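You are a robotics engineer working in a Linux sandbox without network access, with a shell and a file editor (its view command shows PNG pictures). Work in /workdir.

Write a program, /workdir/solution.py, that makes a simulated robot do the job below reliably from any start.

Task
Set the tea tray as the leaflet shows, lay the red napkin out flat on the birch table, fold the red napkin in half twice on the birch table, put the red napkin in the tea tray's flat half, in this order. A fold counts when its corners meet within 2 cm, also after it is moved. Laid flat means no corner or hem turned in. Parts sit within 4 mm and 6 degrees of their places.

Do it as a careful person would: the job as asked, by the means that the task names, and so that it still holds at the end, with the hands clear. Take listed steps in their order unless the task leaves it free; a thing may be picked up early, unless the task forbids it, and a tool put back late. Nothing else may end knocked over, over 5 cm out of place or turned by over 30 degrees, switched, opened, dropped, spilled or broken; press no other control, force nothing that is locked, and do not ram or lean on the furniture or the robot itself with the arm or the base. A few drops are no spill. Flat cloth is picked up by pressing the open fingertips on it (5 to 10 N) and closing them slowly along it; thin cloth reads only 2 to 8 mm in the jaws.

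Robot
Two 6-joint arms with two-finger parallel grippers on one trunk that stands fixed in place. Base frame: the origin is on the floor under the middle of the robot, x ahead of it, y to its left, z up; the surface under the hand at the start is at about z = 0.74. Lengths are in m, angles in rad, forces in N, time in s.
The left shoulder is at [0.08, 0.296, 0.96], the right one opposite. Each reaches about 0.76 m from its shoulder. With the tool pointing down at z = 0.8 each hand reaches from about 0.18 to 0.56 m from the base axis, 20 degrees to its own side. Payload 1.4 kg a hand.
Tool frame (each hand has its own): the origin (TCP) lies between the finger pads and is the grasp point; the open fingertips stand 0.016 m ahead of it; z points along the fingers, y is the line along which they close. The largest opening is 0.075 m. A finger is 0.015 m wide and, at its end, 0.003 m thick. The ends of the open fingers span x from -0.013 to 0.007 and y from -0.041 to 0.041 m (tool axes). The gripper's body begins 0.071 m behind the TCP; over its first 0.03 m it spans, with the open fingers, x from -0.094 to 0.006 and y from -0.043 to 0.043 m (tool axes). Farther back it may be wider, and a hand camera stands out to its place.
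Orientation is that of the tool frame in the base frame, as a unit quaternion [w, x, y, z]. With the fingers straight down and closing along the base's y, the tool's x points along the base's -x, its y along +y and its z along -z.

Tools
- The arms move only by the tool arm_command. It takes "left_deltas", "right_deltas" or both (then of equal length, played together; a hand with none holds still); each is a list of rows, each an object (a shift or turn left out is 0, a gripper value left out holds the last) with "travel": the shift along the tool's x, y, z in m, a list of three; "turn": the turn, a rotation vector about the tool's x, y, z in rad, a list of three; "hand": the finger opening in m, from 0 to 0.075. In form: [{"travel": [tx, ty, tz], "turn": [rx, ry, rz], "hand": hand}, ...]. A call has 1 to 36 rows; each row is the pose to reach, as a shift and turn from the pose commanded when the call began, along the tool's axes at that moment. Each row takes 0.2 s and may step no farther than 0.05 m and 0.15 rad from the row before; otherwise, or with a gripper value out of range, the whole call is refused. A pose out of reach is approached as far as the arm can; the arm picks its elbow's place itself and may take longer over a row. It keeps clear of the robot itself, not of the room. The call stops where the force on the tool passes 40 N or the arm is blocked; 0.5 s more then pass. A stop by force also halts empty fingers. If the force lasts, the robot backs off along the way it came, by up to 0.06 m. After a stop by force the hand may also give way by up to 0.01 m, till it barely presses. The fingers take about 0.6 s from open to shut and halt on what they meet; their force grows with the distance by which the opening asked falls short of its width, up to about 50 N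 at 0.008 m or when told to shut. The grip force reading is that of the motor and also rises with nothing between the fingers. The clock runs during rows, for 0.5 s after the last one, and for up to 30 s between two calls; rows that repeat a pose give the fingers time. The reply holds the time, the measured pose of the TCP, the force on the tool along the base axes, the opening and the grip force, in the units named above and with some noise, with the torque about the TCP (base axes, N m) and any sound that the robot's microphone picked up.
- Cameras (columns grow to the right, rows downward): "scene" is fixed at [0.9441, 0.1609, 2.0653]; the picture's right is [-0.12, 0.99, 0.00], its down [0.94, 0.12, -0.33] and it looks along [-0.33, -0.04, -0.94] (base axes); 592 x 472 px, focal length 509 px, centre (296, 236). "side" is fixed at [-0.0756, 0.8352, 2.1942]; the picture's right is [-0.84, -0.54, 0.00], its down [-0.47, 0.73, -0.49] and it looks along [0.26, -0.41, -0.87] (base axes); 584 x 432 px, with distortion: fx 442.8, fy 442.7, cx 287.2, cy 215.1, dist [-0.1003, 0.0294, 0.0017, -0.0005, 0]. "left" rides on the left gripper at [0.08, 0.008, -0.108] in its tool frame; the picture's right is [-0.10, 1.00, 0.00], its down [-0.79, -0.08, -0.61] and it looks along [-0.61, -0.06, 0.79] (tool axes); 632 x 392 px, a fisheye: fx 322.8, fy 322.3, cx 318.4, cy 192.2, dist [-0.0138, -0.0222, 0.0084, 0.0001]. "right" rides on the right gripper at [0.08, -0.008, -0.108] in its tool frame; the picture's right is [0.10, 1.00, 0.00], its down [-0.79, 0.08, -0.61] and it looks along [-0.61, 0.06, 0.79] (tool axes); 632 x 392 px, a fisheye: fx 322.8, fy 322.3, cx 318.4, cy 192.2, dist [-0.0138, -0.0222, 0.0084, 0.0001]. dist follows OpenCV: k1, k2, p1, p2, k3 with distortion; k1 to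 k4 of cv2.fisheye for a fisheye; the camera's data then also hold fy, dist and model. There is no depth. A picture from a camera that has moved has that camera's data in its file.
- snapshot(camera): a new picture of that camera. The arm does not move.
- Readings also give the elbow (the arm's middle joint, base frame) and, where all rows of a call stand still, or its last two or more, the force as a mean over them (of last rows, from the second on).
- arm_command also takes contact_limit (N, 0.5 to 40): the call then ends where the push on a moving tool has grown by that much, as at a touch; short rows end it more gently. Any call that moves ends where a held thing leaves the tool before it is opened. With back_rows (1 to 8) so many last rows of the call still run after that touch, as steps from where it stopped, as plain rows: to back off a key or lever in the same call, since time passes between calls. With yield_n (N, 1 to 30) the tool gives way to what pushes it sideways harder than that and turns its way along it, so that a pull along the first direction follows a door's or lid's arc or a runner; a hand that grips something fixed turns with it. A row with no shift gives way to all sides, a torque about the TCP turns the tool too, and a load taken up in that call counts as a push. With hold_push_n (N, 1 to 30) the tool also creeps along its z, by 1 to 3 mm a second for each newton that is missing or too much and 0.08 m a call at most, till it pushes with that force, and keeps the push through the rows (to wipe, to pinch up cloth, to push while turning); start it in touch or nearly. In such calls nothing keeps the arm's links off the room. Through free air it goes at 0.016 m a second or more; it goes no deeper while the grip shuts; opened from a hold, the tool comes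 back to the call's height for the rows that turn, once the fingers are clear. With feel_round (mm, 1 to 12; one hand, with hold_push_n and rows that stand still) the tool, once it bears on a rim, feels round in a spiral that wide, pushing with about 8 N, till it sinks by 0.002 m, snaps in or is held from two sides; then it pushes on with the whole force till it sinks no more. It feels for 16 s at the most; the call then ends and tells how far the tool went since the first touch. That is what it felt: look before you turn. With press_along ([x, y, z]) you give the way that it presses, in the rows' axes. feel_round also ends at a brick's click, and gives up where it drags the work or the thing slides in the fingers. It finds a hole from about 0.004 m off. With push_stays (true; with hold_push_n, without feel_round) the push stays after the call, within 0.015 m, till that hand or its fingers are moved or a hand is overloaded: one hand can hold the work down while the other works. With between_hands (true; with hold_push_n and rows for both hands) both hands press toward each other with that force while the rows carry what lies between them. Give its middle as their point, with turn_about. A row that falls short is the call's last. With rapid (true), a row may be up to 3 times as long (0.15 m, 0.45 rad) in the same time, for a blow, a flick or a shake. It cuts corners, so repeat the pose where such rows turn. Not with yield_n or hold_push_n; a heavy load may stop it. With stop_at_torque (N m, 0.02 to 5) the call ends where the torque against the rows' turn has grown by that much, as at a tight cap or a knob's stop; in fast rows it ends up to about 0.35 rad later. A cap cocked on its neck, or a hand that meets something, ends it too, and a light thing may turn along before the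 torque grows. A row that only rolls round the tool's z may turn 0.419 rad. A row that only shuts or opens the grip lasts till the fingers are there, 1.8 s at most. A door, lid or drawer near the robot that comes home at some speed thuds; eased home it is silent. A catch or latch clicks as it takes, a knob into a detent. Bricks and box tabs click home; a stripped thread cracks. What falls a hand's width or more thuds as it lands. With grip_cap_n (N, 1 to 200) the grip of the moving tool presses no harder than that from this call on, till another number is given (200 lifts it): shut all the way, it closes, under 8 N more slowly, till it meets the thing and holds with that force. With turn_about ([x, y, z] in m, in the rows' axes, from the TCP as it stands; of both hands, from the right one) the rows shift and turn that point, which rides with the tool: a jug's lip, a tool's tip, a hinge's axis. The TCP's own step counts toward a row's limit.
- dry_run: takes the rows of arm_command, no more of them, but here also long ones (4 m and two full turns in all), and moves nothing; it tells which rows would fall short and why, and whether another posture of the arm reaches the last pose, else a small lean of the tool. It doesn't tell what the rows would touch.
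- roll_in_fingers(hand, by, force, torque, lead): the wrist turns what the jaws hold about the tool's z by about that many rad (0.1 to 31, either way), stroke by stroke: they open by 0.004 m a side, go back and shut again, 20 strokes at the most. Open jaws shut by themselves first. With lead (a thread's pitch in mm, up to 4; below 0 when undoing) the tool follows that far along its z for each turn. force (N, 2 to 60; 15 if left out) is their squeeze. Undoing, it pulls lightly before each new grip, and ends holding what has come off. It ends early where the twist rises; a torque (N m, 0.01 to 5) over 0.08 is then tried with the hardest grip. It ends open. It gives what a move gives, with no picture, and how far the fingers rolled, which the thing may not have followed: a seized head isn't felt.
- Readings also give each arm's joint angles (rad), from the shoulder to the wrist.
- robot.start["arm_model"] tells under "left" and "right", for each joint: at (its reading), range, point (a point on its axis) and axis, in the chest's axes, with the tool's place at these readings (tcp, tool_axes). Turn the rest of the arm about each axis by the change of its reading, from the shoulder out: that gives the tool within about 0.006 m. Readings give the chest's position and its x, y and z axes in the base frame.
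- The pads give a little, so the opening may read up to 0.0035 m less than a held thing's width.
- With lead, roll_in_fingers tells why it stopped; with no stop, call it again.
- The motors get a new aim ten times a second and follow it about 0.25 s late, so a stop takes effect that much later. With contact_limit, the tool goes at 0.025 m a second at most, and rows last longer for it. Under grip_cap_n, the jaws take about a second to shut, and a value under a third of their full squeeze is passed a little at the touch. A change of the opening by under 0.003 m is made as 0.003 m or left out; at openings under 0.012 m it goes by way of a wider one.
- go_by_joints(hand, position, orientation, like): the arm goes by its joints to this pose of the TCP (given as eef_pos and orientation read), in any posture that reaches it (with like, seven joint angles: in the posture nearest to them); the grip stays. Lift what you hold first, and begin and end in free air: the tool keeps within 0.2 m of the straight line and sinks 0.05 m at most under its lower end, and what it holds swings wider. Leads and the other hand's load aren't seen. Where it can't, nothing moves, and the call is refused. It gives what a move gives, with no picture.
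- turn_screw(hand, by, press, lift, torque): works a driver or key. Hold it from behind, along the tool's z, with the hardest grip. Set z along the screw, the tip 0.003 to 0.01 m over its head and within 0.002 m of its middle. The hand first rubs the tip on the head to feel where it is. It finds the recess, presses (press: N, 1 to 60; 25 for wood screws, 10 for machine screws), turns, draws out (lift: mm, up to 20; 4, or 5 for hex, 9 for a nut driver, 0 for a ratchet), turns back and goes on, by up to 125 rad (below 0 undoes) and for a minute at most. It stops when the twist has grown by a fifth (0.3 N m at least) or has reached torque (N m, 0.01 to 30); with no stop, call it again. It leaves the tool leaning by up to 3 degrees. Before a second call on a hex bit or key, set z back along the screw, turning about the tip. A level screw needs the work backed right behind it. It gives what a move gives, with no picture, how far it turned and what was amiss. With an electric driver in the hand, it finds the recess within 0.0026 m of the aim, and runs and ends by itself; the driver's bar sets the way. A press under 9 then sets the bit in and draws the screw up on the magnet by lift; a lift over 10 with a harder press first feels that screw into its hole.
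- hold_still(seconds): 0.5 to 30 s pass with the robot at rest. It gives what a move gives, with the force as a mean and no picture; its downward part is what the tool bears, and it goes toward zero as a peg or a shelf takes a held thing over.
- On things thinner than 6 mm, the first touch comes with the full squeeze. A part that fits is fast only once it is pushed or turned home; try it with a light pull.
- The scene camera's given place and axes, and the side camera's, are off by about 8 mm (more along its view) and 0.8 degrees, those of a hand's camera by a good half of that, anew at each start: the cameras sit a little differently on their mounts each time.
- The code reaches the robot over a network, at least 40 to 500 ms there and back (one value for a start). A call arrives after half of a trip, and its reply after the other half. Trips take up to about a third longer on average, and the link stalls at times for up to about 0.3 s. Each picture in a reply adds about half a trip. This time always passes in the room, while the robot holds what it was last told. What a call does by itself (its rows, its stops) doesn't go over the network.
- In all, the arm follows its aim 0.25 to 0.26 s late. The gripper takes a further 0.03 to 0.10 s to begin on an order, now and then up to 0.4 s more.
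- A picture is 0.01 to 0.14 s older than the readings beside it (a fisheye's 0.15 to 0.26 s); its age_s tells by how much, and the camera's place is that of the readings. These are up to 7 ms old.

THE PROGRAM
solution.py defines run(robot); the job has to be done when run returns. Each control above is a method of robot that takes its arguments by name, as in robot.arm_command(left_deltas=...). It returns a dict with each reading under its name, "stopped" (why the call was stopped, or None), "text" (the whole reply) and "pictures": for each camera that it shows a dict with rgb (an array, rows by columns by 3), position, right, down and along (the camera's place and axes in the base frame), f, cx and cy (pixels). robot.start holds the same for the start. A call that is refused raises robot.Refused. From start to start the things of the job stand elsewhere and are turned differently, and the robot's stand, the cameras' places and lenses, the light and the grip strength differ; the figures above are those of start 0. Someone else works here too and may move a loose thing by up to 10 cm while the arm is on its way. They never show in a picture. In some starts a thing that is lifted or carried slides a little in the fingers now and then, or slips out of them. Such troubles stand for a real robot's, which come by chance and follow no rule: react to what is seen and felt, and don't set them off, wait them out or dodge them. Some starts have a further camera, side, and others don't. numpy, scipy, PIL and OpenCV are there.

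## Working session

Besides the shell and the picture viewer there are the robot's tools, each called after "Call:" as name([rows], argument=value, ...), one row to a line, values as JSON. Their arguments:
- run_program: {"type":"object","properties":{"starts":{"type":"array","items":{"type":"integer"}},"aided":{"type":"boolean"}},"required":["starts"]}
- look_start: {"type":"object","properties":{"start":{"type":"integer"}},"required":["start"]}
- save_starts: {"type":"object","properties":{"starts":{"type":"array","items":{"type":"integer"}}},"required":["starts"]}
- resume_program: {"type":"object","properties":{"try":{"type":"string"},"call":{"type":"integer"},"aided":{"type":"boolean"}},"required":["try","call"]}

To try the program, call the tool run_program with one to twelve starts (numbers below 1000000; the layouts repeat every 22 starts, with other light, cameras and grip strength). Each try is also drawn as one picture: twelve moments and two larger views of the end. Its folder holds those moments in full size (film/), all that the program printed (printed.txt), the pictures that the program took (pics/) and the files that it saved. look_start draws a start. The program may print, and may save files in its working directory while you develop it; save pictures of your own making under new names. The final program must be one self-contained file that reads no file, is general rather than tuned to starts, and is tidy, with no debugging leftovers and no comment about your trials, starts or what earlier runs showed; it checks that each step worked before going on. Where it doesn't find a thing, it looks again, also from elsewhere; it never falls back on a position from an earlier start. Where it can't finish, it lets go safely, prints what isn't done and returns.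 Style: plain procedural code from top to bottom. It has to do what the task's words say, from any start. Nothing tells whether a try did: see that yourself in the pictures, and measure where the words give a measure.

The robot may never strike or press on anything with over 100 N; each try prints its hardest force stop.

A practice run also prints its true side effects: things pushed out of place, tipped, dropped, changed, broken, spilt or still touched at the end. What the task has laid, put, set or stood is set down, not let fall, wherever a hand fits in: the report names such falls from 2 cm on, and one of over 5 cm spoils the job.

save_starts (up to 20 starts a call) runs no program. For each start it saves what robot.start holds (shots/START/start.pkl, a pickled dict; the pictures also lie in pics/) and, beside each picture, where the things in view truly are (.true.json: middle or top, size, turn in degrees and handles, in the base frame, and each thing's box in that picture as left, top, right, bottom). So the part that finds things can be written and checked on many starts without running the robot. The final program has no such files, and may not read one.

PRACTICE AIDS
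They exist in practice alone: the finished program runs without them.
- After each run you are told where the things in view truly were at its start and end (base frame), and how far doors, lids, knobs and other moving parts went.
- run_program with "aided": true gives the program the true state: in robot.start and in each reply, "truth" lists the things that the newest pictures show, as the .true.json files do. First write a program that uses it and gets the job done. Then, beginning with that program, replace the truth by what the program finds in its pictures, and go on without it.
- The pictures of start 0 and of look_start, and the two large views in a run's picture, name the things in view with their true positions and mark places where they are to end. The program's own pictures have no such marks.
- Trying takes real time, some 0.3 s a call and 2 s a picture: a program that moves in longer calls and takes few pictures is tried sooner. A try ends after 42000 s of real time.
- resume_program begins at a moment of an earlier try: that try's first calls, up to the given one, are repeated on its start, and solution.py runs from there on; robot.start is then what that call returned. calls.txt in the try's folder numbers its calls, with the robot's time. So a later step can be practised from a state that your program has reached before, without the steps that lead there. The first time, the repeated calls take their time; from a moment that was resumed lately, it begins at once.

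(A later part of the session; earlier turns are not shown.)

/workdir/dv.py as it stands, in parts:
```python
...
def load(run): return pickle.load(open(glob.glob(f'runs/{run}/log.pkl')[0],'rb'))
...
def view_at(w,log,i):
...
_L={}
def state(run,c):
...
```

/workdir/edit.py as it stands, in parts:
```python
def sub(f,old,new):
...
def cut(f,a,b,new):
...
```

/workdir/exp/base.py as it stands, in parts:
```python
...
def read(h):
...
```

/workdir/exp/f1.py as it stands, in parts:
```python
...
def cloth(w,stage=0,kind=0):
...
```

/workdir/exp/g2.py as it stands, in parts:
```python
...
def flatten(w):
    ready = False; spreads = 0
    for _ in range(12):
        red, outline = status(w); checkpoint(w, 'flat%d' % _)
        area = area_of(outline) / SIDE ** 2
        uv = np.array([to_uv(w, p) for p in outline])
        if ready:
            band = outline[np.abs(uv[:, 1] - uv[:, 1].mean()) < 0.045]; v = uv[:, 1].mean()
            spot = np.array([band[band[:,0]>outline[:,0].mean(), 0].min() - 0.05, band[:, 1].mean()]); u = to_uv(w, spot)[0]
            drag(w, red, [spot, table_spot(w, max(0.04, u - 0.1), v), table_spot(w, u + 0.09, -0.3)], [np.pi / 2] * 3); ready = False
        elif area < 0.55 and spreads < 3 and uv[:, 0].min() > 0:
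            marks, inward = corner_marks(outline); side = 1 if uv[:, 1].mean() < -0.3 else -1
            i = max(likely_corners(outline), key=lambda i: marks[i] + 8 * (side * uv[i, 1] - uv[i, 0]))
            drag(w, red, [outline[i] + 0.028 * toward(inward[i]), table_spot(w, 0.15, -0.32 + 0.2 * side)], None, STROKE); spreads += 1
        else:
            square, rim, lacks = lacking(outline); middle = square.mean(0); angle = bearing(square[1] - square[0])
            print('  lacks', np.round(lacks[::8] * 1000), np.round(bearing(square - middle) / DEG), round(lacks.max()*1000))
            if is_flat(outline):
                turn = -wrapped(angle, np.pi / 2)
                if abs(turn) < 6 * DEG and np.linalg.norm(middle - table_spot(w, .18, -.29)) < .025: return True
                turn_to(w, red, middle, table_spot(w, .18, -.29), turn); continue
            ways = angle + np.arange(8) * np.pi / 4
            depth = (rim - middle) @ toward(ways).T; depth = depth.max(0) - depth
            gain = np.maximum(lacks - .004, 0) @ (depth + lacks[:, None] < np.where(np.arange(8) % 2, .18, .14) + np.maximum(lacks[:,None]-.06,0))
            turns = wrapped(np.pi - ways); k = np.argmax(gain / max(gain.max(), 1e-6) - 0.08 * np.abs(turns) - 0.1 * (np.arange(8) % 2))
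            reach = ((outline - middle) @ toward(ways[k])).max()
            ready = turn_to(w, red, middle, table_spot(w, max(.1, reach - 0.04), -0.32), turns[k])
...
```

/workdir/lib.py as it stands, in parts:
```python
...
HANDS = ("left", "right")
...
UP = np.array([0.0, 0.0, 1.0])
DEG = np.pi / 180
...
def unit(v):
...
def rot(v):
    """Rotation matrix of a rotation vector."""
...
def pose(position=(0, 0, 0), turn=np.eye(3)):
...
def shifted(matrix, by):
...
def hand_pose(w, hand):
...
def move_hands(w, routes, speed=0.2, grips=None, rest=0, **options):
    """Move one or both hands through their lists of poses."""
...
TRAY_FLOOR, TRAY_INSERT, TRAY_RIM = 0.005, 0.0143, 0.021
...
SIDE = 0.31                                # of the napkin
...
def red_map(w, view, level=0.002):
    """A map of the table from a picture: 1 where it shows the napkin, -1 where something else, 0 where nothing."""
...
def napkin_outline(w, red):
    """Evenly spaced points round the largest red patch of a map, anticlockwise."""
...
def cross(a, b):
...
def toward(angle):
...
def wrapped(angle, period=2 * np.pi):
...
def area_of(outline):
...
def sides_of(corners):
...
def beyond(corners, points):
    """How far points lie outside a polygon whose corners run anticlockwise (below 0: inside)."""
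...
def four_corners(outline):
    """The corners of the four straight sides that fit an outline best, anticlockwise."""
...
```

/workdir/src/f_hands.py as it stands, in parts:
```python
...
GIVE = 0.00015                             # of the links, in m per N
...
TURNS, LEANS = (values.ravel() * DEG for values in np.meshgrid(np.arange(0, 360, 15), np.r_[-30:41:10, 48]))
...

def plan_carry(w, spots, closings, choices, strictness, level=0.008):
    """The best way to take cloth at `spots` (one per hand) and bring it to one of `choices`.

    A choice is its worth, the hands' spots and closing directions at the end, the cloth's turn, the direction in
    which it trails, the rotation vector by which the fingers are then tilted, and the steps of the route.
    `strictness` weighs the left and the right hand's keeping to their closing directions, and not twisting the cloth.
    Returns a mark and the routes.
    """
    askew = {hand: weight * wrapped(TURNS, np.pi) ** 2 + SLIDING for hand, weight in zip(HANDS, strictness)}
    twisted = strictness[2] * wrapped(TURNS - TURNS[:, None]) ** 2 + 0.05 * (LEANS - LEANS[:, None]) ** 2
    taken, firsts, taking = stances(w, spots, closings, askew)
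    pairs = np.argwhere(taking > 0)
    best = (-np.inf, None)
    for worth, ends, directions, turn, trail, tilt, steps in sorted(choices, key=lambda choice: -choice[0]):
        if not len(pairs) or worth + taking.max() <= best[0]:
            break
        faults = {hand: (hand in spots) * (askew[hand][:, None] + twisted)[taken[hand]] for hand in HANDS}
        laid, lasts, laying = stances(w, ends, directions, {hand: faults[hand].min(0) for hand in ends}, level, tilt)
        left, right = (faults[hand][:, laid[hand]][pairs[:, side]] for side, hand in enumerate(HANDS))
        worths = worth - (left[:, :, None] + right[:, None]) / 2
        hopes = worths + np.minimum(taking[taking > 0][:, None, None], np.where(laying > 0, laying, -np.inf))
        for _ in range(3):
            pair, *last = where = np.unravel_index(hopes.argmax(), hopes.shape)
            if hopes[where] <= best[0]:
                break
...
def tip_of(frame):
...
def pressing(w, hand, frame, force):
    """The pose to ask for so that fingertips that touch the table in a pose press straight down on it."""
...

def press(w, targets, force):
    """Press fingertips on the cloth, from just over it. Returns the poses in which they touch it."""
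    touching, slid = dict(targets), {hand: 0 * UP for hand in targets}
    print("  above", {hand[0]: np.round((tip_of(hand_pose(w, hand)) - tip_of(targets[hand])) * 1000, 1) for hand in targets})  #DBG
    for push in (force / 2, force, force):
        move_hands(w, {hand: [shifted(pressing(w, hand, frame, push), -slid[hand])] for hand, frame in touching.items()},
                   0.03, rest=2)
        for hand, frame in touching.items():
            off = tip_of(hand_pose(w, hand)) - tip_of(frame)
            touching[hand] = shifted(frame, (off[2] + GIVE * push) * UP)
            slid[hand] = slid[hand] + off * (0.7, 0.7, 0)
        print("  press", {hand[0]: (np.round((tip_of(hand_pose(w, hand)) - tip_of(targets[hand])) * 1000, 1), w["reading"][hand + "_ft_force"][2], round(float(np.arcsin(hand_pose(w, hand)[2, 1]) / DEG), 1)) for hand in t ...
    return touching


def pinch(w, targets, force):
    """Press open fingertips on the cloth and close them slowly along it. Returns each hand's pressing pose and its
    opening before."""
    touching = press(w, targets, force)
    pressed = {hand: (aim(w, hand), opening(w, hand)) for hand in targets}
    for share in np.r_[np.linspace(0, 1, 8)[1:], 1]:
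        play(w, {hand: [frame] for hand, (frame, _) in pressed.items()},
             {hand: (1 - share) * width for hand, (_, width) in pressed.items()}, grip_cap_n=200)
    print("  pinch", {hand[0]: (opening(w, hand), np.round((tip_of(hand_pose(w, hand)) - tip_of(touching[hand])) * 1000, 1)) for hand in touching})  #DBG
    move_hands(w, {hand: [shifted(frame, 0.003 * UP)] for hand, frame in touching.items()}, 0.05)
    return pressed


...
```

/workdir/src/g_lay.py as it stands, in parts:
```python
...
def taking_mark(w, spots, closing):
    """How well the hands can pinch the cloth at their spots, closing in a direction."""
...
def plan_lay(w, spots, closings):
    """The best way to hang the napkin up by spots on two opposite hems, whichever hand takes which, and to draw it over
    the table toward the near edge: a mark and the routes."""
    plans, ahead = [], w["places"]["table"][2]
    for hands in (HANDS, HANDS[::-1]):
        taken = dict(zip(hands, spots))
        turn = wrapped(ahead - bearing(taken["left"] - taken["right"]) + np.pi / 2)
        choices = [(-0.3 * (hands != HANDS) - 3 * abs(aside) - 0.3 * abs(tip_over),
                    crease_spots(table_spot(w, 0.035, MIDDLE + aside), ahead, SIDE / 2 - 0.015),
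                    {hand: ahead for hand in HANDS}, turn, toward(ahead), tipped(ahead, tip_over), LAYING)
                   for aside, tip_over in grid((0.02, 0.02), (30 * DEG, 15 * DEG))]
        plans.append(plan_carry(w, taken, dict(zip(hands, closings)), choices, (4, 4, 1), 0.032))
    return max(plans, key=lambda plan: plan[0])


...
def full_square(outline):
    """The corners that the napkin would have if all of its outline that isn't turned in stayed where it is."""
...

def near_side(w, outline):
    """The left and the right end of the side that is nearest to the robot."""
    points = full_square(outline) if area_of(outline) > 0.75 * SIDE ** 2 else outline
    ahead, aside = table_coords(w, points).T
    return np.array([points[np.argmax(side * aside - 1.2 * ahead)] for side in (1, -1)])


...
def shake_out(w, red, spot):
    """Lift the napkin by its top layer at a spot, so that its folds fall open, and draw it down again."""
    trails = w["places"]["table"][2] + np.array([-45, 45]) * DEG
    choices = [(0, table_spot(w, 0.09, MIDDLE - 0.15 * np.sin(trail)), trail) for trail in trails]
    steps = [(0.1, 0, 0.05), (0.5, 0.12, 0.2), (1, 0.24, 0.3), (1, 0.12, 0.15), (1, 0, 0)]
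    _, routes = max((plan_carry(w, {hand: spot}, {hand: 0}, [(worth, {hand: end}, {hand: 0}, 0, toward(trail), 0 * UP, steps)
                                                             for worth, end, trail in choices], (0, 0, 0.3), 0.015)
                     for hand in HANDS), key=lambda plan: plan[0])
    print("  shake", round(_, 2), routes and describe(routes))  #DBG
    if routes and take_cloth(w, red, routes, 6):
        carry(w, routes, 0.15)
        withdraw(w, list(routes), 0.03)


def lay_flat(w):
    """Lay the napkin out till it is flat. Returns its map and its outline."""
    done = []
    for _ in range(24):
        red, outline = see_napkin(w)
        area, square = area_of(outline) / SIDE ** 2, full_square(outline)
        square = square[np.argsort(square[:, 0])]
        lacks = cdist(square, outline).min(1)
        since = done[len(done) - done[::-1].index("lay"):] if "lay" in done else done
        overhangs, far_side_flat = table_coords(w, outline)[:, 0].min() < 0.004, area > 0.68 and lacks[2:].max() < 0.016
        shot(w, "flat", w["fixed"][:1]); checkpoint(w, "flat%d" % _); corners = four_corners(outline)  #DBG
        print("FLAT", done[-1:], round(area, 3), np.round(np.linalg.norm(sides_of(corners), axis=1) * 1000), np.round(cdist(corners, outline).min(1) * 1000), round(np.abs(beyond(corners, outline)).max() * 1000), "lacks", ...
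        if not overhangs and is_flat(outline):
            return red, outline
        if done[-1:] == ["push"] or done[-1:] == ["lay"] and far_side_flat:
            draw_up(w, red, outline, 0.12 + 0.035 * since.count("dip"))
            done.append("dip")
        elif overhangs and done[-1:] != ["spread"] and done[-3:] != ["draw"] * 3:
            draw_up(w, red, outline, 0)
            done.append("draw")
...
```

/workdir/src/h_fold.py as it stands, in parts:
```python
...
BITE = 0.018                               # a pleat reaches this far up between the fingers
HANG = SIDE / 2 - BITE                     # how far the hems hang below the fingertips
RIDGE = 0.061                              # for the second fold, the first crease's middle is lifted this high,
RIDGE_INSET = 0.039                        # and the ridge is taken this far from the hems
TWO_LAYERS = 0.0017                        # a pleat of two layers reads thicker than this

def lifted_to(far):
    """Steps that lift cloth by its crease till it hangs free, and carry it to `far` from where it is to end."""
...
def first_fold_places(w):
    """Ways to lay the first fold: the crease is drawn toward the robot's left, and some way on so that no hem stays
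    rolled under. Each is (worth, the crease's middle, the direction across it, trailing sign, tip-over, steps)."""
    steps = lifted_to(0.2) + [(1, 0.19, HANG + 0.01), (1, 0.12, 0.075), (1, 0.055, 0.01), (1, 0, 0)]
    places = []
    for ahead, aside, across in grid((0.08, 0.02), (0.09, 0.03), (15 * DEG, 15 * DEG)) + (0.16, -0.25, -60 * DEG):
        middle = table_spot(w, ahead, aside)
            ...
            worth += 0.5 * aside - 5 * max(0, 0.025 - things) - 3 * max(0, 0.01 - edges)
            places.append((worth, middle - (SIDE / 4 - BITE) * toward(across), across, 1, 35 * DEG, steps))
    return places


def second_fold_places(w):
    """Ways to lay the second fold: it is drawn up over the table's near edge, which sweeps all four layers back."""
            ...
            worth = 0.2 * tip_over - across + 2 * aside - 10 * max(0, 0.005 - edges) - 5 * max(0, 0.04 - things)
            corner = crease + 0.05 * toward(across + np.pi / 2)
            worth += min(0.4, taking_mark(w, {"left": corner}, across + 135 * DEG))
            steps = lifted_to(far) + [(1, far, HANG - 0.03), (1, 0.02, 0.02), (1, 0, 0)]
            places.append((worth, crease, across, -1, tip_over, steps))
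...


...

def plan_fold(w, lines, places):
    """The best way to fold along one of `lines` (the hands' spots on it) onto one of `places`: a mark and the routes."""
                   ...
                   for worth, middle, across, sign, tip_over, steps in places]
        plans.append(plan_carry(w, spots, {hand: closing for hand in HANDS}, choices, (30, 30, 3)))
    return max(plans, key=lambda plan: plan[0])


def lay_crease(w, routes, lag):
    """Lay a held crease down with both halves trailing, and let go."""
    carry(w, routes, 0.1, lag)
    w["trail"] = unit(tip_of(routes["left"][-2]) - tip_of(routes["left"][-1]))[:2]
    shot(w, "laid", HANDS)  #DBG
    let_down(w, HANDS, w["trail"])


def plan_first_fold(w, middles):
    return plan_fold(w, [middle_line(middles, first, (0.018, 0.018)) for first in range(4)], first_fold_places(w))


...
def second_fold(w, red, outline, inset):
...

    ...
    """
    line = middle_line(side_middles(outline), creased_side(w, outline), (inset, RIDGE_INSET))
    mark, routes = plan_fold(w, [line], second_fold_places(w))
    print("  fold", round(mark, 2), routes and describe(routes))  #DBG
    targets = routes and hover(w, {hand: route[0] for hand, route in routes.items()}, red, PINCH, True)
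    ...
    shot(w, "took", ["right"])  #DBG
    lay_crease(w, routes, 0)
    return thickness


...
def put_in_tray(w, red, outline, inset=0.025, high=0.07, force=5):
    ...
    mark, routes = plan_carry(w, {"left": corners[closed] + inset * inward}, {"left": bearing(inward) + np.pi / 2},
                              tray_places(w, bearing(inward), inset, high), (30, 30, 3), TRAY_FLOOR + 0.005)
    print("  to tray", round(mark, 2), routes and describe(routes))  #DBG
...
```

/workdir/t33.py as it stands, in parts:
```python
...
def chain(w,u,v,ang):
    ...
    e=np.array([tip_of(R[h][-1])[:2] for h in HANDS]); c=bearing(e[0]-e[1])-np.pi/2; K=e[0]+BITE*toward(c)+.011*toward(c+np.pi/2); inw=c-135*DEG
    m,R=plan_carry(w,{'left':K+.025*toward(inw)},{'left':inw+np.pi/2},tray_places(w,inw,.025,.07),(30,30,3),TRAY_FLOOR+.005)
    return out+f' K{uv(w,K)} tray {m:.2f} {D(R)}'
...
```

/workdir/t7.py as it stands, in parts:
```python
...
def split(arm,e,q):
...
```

```bash
cd /workdir && cat edit.py && cp -r src src_bak13 && python3 - <<'EOF'
from edit import *
f='src/f_hands.py'
cut(f,'def press(w, targets, force):','def pinch(w, targets, force):','''def press(w, targets, force):
    """Press fingertips on the cloth, from just over it, both alike. Returns the poses in which they touch it."""
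    touching, aims = dict(targets), dict(targets)
    print("  above", {hand[0]: np.round((tip_of(hand_pose(w, hand)) - tip_of(targets[hand])) * 1000, 1) for hand in targets})  #DBG
    for push in (force / 2, force, force):
        move_hands(w, {hand: [pressing(w, hand, frame, push)] for hand, frame in aims.items()}, 0.03, rest=2)
        for hand, frame in touching.items():
            now, tip = hand_pose(w, hand), tip_of(aims[hand])
            off = tip_of(now) - tip_of(frame)
            rise, levelling = (off[2] + GIVE * push) * UP, rot(0.7 * now[2, 1] * np.cross(UP, now[:3, 1]))
            touching[hand] = shifted(frame, rise)
            aims[hand] = pose(tip + rise - off * (0.7, 0.7, 0), levelling) @ shifted(aims[hand], -tip)
        print("  press", {hand[0]: (np.round((tip_of(hand_pose(w, hand)) - tip_of(targets[hand])) * 1000, 1), w["reading"][hand + "_ft_force"][2], round(float(np.arcsin(hand_pose(w, hand)[2, 1]) / DEG), 1)) for hand in targets})  #DBG
    return touching


''')
sub(f,'def plan_carry(w, spots, closings, choices, strictness, level=0.008):','def plan_carry(w, spots, closings, choices, strictness, level=0.008, swings=(0, 0)):')
sub(f,'''    `strictness` weighs the left and the right hand's keeping to their closing directions, and not twisting the cloth.
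    Returns a mark and the routes.
''','''    `strictness` weighs the left and the right hand's keeping to their closing directions, not twisting the cloth,
    and swinging it in its own plane by no other angles than `swings` (to the left). Returns a mark and the routes.
''')
sub(f,'''    twisted = strictness[2] * wrapped(TURNS - TURNS[:, None]) ** 2 + 0.05 * (LEANS - LEANS[:, None]) ** 2
''','''    twisted = {hand: strictness[2] * wrapped(TURNS - TURNS[:, None]) ** 2
               + strictness[3] * ((LEANS - LEANS[:, None]) * np.cos(TURNS) - swing) ** 2 for hand, swing in zip(HANDS, swings)}
''')
sub(f,'(askew[hand][:, None] + twisted)[taken[hand]]','(askew[hand][:, None] + twisted[hand])[taken[hand]]')
f='src/g_lay.py'
sub(f,'(4, 4, 1), 0.032)','(4, 4, 1, 0.5), 0.032)')
sub(f,'(0, 0, 0.3), 0.015)','(0, 0, 0.3, 0.05), 0.015)')
f='src/h_fold.py'
sub(f,'''RIDGE_INSET = 0.039                        # and the ridge is taken this far from the hems
''','''RIDGE_INSET = 0.039                        # and the ridge is taken this far from the hems,
RIDGE_SLOPE = 13 * DEG                     # where it falls by this much
RIDGE_BITE = 0.038                         # and reaches this far up between the fingers
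''')
sub(f,'''    steps = lifted_to(0.2) + [(1, 0.19, HANG + 0.01), (1, 0.12, 0.075), (1, 0.055, 0.01), (1, 0, 0)]
    places = []
''','''    descent = np.array([(1, 1, 1), (1, 0.76, 0.84), (1, 0.5, 0.58), (1, 0.25, 0.28), (1, 0.09, 0.06), (1, 0, 0)])
    places = []
''')
sub(f,'''            places.append((worth, middle - (SIDE / 4 - BITE) * toward(across), across, 1, 35 * DEG, steps))
''','''            places += [(worth + 6 * far, middle - (SIDE / 4 - BITE) * toward(across), across, 1, 35 * DEG,
                        lifted_to(far) + list(descent * (1, far, HANG))) for far in (0.2, 0.24)]
''')
sub(f,'''            corner = crease + 0.05 * toward(across + np.pi / 2)
            worth += min(0.4, taking_mark(w, {"left": corner}, across + 135 * DEG))
''','''            corner = crease + 0.03 * toward(across + np.pi / 2)
            worth += np.clip(taking_mark(w, {"left": corner}, across + 135 * DEG), -1, 0.4)
''')
sub(f,'def plan_fold(w, lines, places):','def plan_fold(w, lines, places, stiffness, slope=0):')
sub(f,'''choices, (30, 30, 3)))
    return max''','''choices, (30, 30, 3, stiffness),
                                swings=(0, -slope)))
    return max''')
sub(f,'first_fold_places(w))\n','first_fold_places(w), 2)\n')
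sub(f,'second_fold_places(w))\n','second_fold_places(w), 12, RIDGE_SLOPE)\n')
sub(f,'''    w["trail"] = unit(tip_of(routes["left"][-2]) - tip_of(routes["left"][-1]))[:2]
''','''    w["trail"] = trail_of(routes["left"])
''')
sub(f,'''def lay_crease(w, routes, lag):''','''def trail_of(route):
    """The direction in which cloth trails at the end of a route."""
    return unit(tip_of(route[-2])[:2] - tip_of(route[-1])[:2])


def lay_crease(w, routes, lag):''')
sub(f,'''    lay_crease(w, routes, 0)
''','''    hangs = [-UP] * (len(routes["right"]) - 2) + [np.r_[trail_of(routes["left"]), 0]] * 2
    routes["right"] = [shifted(frame, (RIDGE_BITE - BITE) * way) for frame, way in zip(routes["right"], hangs)]
    lay_crease(w, routes, 0)
''')
sub(f,'(30, 30, 3), TRAY_FLOOR','(8, 8, 3, 0.05), TRAY_FLOOR')
f='src/g_lay.py'
sub(f,'''def near_side(w, outline):''','''def far_side_is_flat(outline):
    """Whether the side of an outline that is farthest from the robot is a full, straight hem with square corners."""
    corners = four_corners(outline)
    corners = np.roll(corners, -np.argmax((corners + sides_of(corners) / 2)[:, 0]), 0)
    sides, points = sides_of(corners), outline[beyond(corners[:2], outline) < 0.08]
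    return (np.linalg.norm(sides[0]) > SIDE - 0.016 and cdist(corners[:2], outline).min(1).max() < 0.018
            and np.abs(beyond(corners, points)).max() < 0.016 and np.abs(unit(sides[[1, 3]]) @ unit(sides[0])).max() < 0.2)


def near_side(w, outline):''')
sub(f,'''        area, square = area_of(outline) / SIDE ** 2, full_square(outline)
        square = square[np.argsort(square[:, 0])]
        lacks = cdist(square, outline).min(1)
''','''        area = area_of(outline) / SIDE ** 2
''')
sub(f,'area > 0.68 and lacks[2:].max() < 0.016','area > 0.6 and far_side_is_flat(outline)')
sub(f,', "lacks", np.round(lacks * 1000))',', "far flat", far_side_flat)')
EOF
sed -i 's/second_fold_places(w))$/second_fold_places(w),12,RIDGE_SLOPE)/; s/(30,30,3),TRAY/(8,8,3,.05),TRAY/' t33.py
./build.py --lib; cat > t74.py <<'EOF'
from dv import *
import sys,re,dv
for d in sorted(glob.glob('runs/111*')):
    run=d[5:]; log=load(run); lines=open(d+'/dbg.txt').read().split('\n')
    S=[int(l.split()[1]) for l in lines if l.startswith('SHOT') and l.split()[2]=='flat']; F=[l for l in lines if l.startswith('FLAT')]
    out=[]
    for n,(c,l) in enumerate(zip(S,F)):
        w=state(run,c); o=napkin_outline(w,red_map(w,view_at(w,log,c))); a=area_of(o)/SIDE**2
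        if a<.6: continue
        lk=[float(x) for x in re.findall(r'[\d.]+',l.split('lacks')[1])]; old=a>.68 and max(lk[2:])<16; new=far_side_is_flat(o)
        if old!=new: out.append(f"{n}:{(re.findall(chr(39)+'(.+?)'+chr(39),l) or ['-'])[0]}:{a:.2f}:{'NEW' if new else 'old'}")
    print(run,' '.join(out)); dv._L.clear()
EOF
python3 t74.py; python3 t33.py 0,3,10,8,12,16,14,1,6 "[(.17,-.28,0)]"
```

```text
def sub(f,old,new):
    f='src/'+f if '/' not in f else f; s=open(f).read(); assert s.count(old)==1,(f,s.count(old),old); open(f,'w').write(s.replace(old,new))
def cut(f,a,b,new):
    f='src/'+f if '/' not in f else f; s=open(f).read(); i=s.index(a); j=s.index(b,i) if b else len(s); open(f,'w').write(s[:i]+new+s[j:])
111_start220 
111_start221 4:lay:0.67:NEW 5:draw:0.85:NEW 9:dip:0.71:NEW
111_start222 
111_start223 24:push:0.83:NEW 26:lay:0.87:NEW 31:draw:0.99:NEW 32:miss:0.97:NEW
111_start224 5:lay:0.82:NEW 6:comb:0.87:NEW 7:lay:0.70:NEW 8:comb:0.70:NEW 14:dip:0.86:NEW 15:miss:0.79:NEW 16:comb:0.81:NEW
111_start226 
111_start228 
111_start230 17:dip:0.93:NEW 18:lay:0.76:NEW
111_start232 14:draw:0.82:NEW 16:comb:0.87:NEW 18:dip:0.88:NEW
111_start234 22:dip:0.82:NEW 41:lay:0.86:NEW 42:draw:0.89:NEW 44:draw:0.91:NEW 45:push:0.84:NEW 46:dip:0.77:NEW 47:draw:0.99:NEW 48:lay:0.82:NEW 49:comb:0.80:NEW 50:lay:0.68:NEW 51:draw:0.86:NEW 52:lay:0.72:NEW 53:draw:0.87:NEW 54:lay:0.76:NEW 55:draw:0.78:NEW 56:lay:0.66:NEW 57:draw:0.82:NEW 58:miss:0.74:NEW 59:comb:0.90:NEW 60:draw:0.97:NEW
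111_start236 22:lay:0.80:NEW 23:comb:0.81:NEW 24:lay:0.62:NEW 25:draw:0.75:NEW 26:miss:0.71:NEW 28:draw:0.87:NEW 30:dip:0.80:NEW
111_start238 19:push:0.82:NEW
0 [0.63 0.17]
  0.17 -0.28 0: f1 1.92 {l:[(-90,10),(-150,36)],r:[(90,10),(65,31)]} a-61 C(21, -24) f2 -inf None 6
3 [0.63 0.12]
  0.17 -0.28 0: f1 1.77 {l:[(-90,10),(-148,42)],r:[(90,20),(-20,31)]} a-76 C(15, -21) f2 0.76 {l:[(-76,40),(-73,42)],r:[(-256,40),(90,41)]} K(17, -15) tray 0.78 {l:[(-136,10),(-119,21)]} 4
10 [0.63 0.22]
  0.17 -0.28 0: f1 2.30 {l:[(90,20),(-3,35)],r:[(90,20),(-20,31)]} a-76 C(16, -20) f2 0.76 {l:[(-76,40),(-73,42)],r:[(-256,40),(90,41)]} K(17, -15) tray 0.77 {l:[(44,10),(45,42)]} 4
8 [0.68 0.07]
  0.17 -0.28 0: f1 2.32 {l:[(-90,20),(-117,44)],r:[(90,20),(27,38)]} a-46 C(10, -17) f2 0.64 {l:[(-46,40),(-90,49)],r:[(-46,30),(-90,22)]} K(15, -12) tray 0.78 {l:[(-135,0),(-119,21)]} 6
12 [0.68 0.12]
  0.17 -0.28 0: f1 2.26 {l:[(-90,10),(-135,36)],r:[(90,20),(45,40)]} a-45 C(12, -26) f2 0.02 {l:[(-45,48),(-73,47)],r:[(-45,20),(-90,36)]} K(17, -15) tray 0.77 {l:[(43,10),(43,42)]} 10
16 [0.68 0.17]
  0.17 -0.28 0: f1 2.50 {l:[(-90,0),(-132,35)],r:[(90,10),(48,34)]} a-60 C(16, -15) f2 0.85 {l:[(-60,40),(-90,41)],r:[(-240,40),(90,31)]} K(17, -15) tray 0.64 {l:[(45,10),(60,35)]} 6
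14 [0.68 0.22]
  0.17 -0.28 0: f1 2.69 {l:[(-90,10),(-132,39)],r:[(90,10),(30,36)]} a-60 C(16, -28) f2 0.71 {l:[(-60,40),(-90,48)],r:[(-240,30),(90,41)]} K(17, -18) tray 0.77 {l:[(45,10),(45,42)]} 9
1 [0.73 0.12]
  0.17 -0.28 0: f1 2.49 {l:[(-90,30),(-132,39)],r:[(90,10),(12,34)]} a-61 C(10, -13) f2 0.76 {l:[(-61,40),(-90,41)],r:[(-241,40),(90,31)]} K(15, -12) tray 0.83 {l:[(45,10),(45,33)]} 4
6 [0.73 0.17]
  0.17 -0.28 0: f1 2.66 {l:[(-90,20),(-132,35)],r:[(90,10),(48,34)]} a-60 C(12, -15) f2 0.72 {l:[(-60,40),(-75,46)],r:[(-240,30),(90,22)]} K(17, -15) tray 0.77 {l:[(44,10),(45,42)]} 4
```

```bash
cd /workdir && wc -l src/*.py && cat exp/p1.py
```

```text
   281 src/a_base.py
   272 src/b_vision.py
   246 src/c_room.py
   590 src/d_parts.py
   152 src/e_cloth.py
   384 src/f_hands.py
   226 src/g_lay.py
   186 src/h_fold.py
    65 src/z_run.py
  2402 total
def begin(robot):
    w=make_world(robot); views=calibrate(w)
    for n in PARTS:
        t=robot.truth.get(n)
        if t: w['parts'][n]=pose(np.array(t['centre'])-UP*height(n)/2+np.r_[w['places']['table'][:2]-robot.truth['birch table']['top'][:2],0])
    return w
def close_ups(w,o):
    c=four_corners(o); k=closed_corner(w,c); O=c[k-2]
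    for az,lean,back,level in ((90,0,.03,.03),(60,30,.0,.04)):
        T=fingertips(O+(.075-back)*toward(az*DEG)*(1 if lean==0 else .8),az*DEG,lean*DEG,level)
        if pose_marks(w,'right',T[None])[0]>0 and go_high(w,{'right':T},OPEN,.88): come_to_rest(w); shot(w,'close',['right'])
    park(w)
def finish_up(w,red,o):
    close_ups(w,o)
    for _ in range(2):
        if put_in_tray(w,red,o): break
        print('FAILED tray'); red,o=see_napkin(w)
    shot(w,'tray',['left']); red,o=see_napkin(w); tell(w,'tray',o)
def run(robot):
    w=begin(robot); finish_up(w,*fold_twice(w))
```

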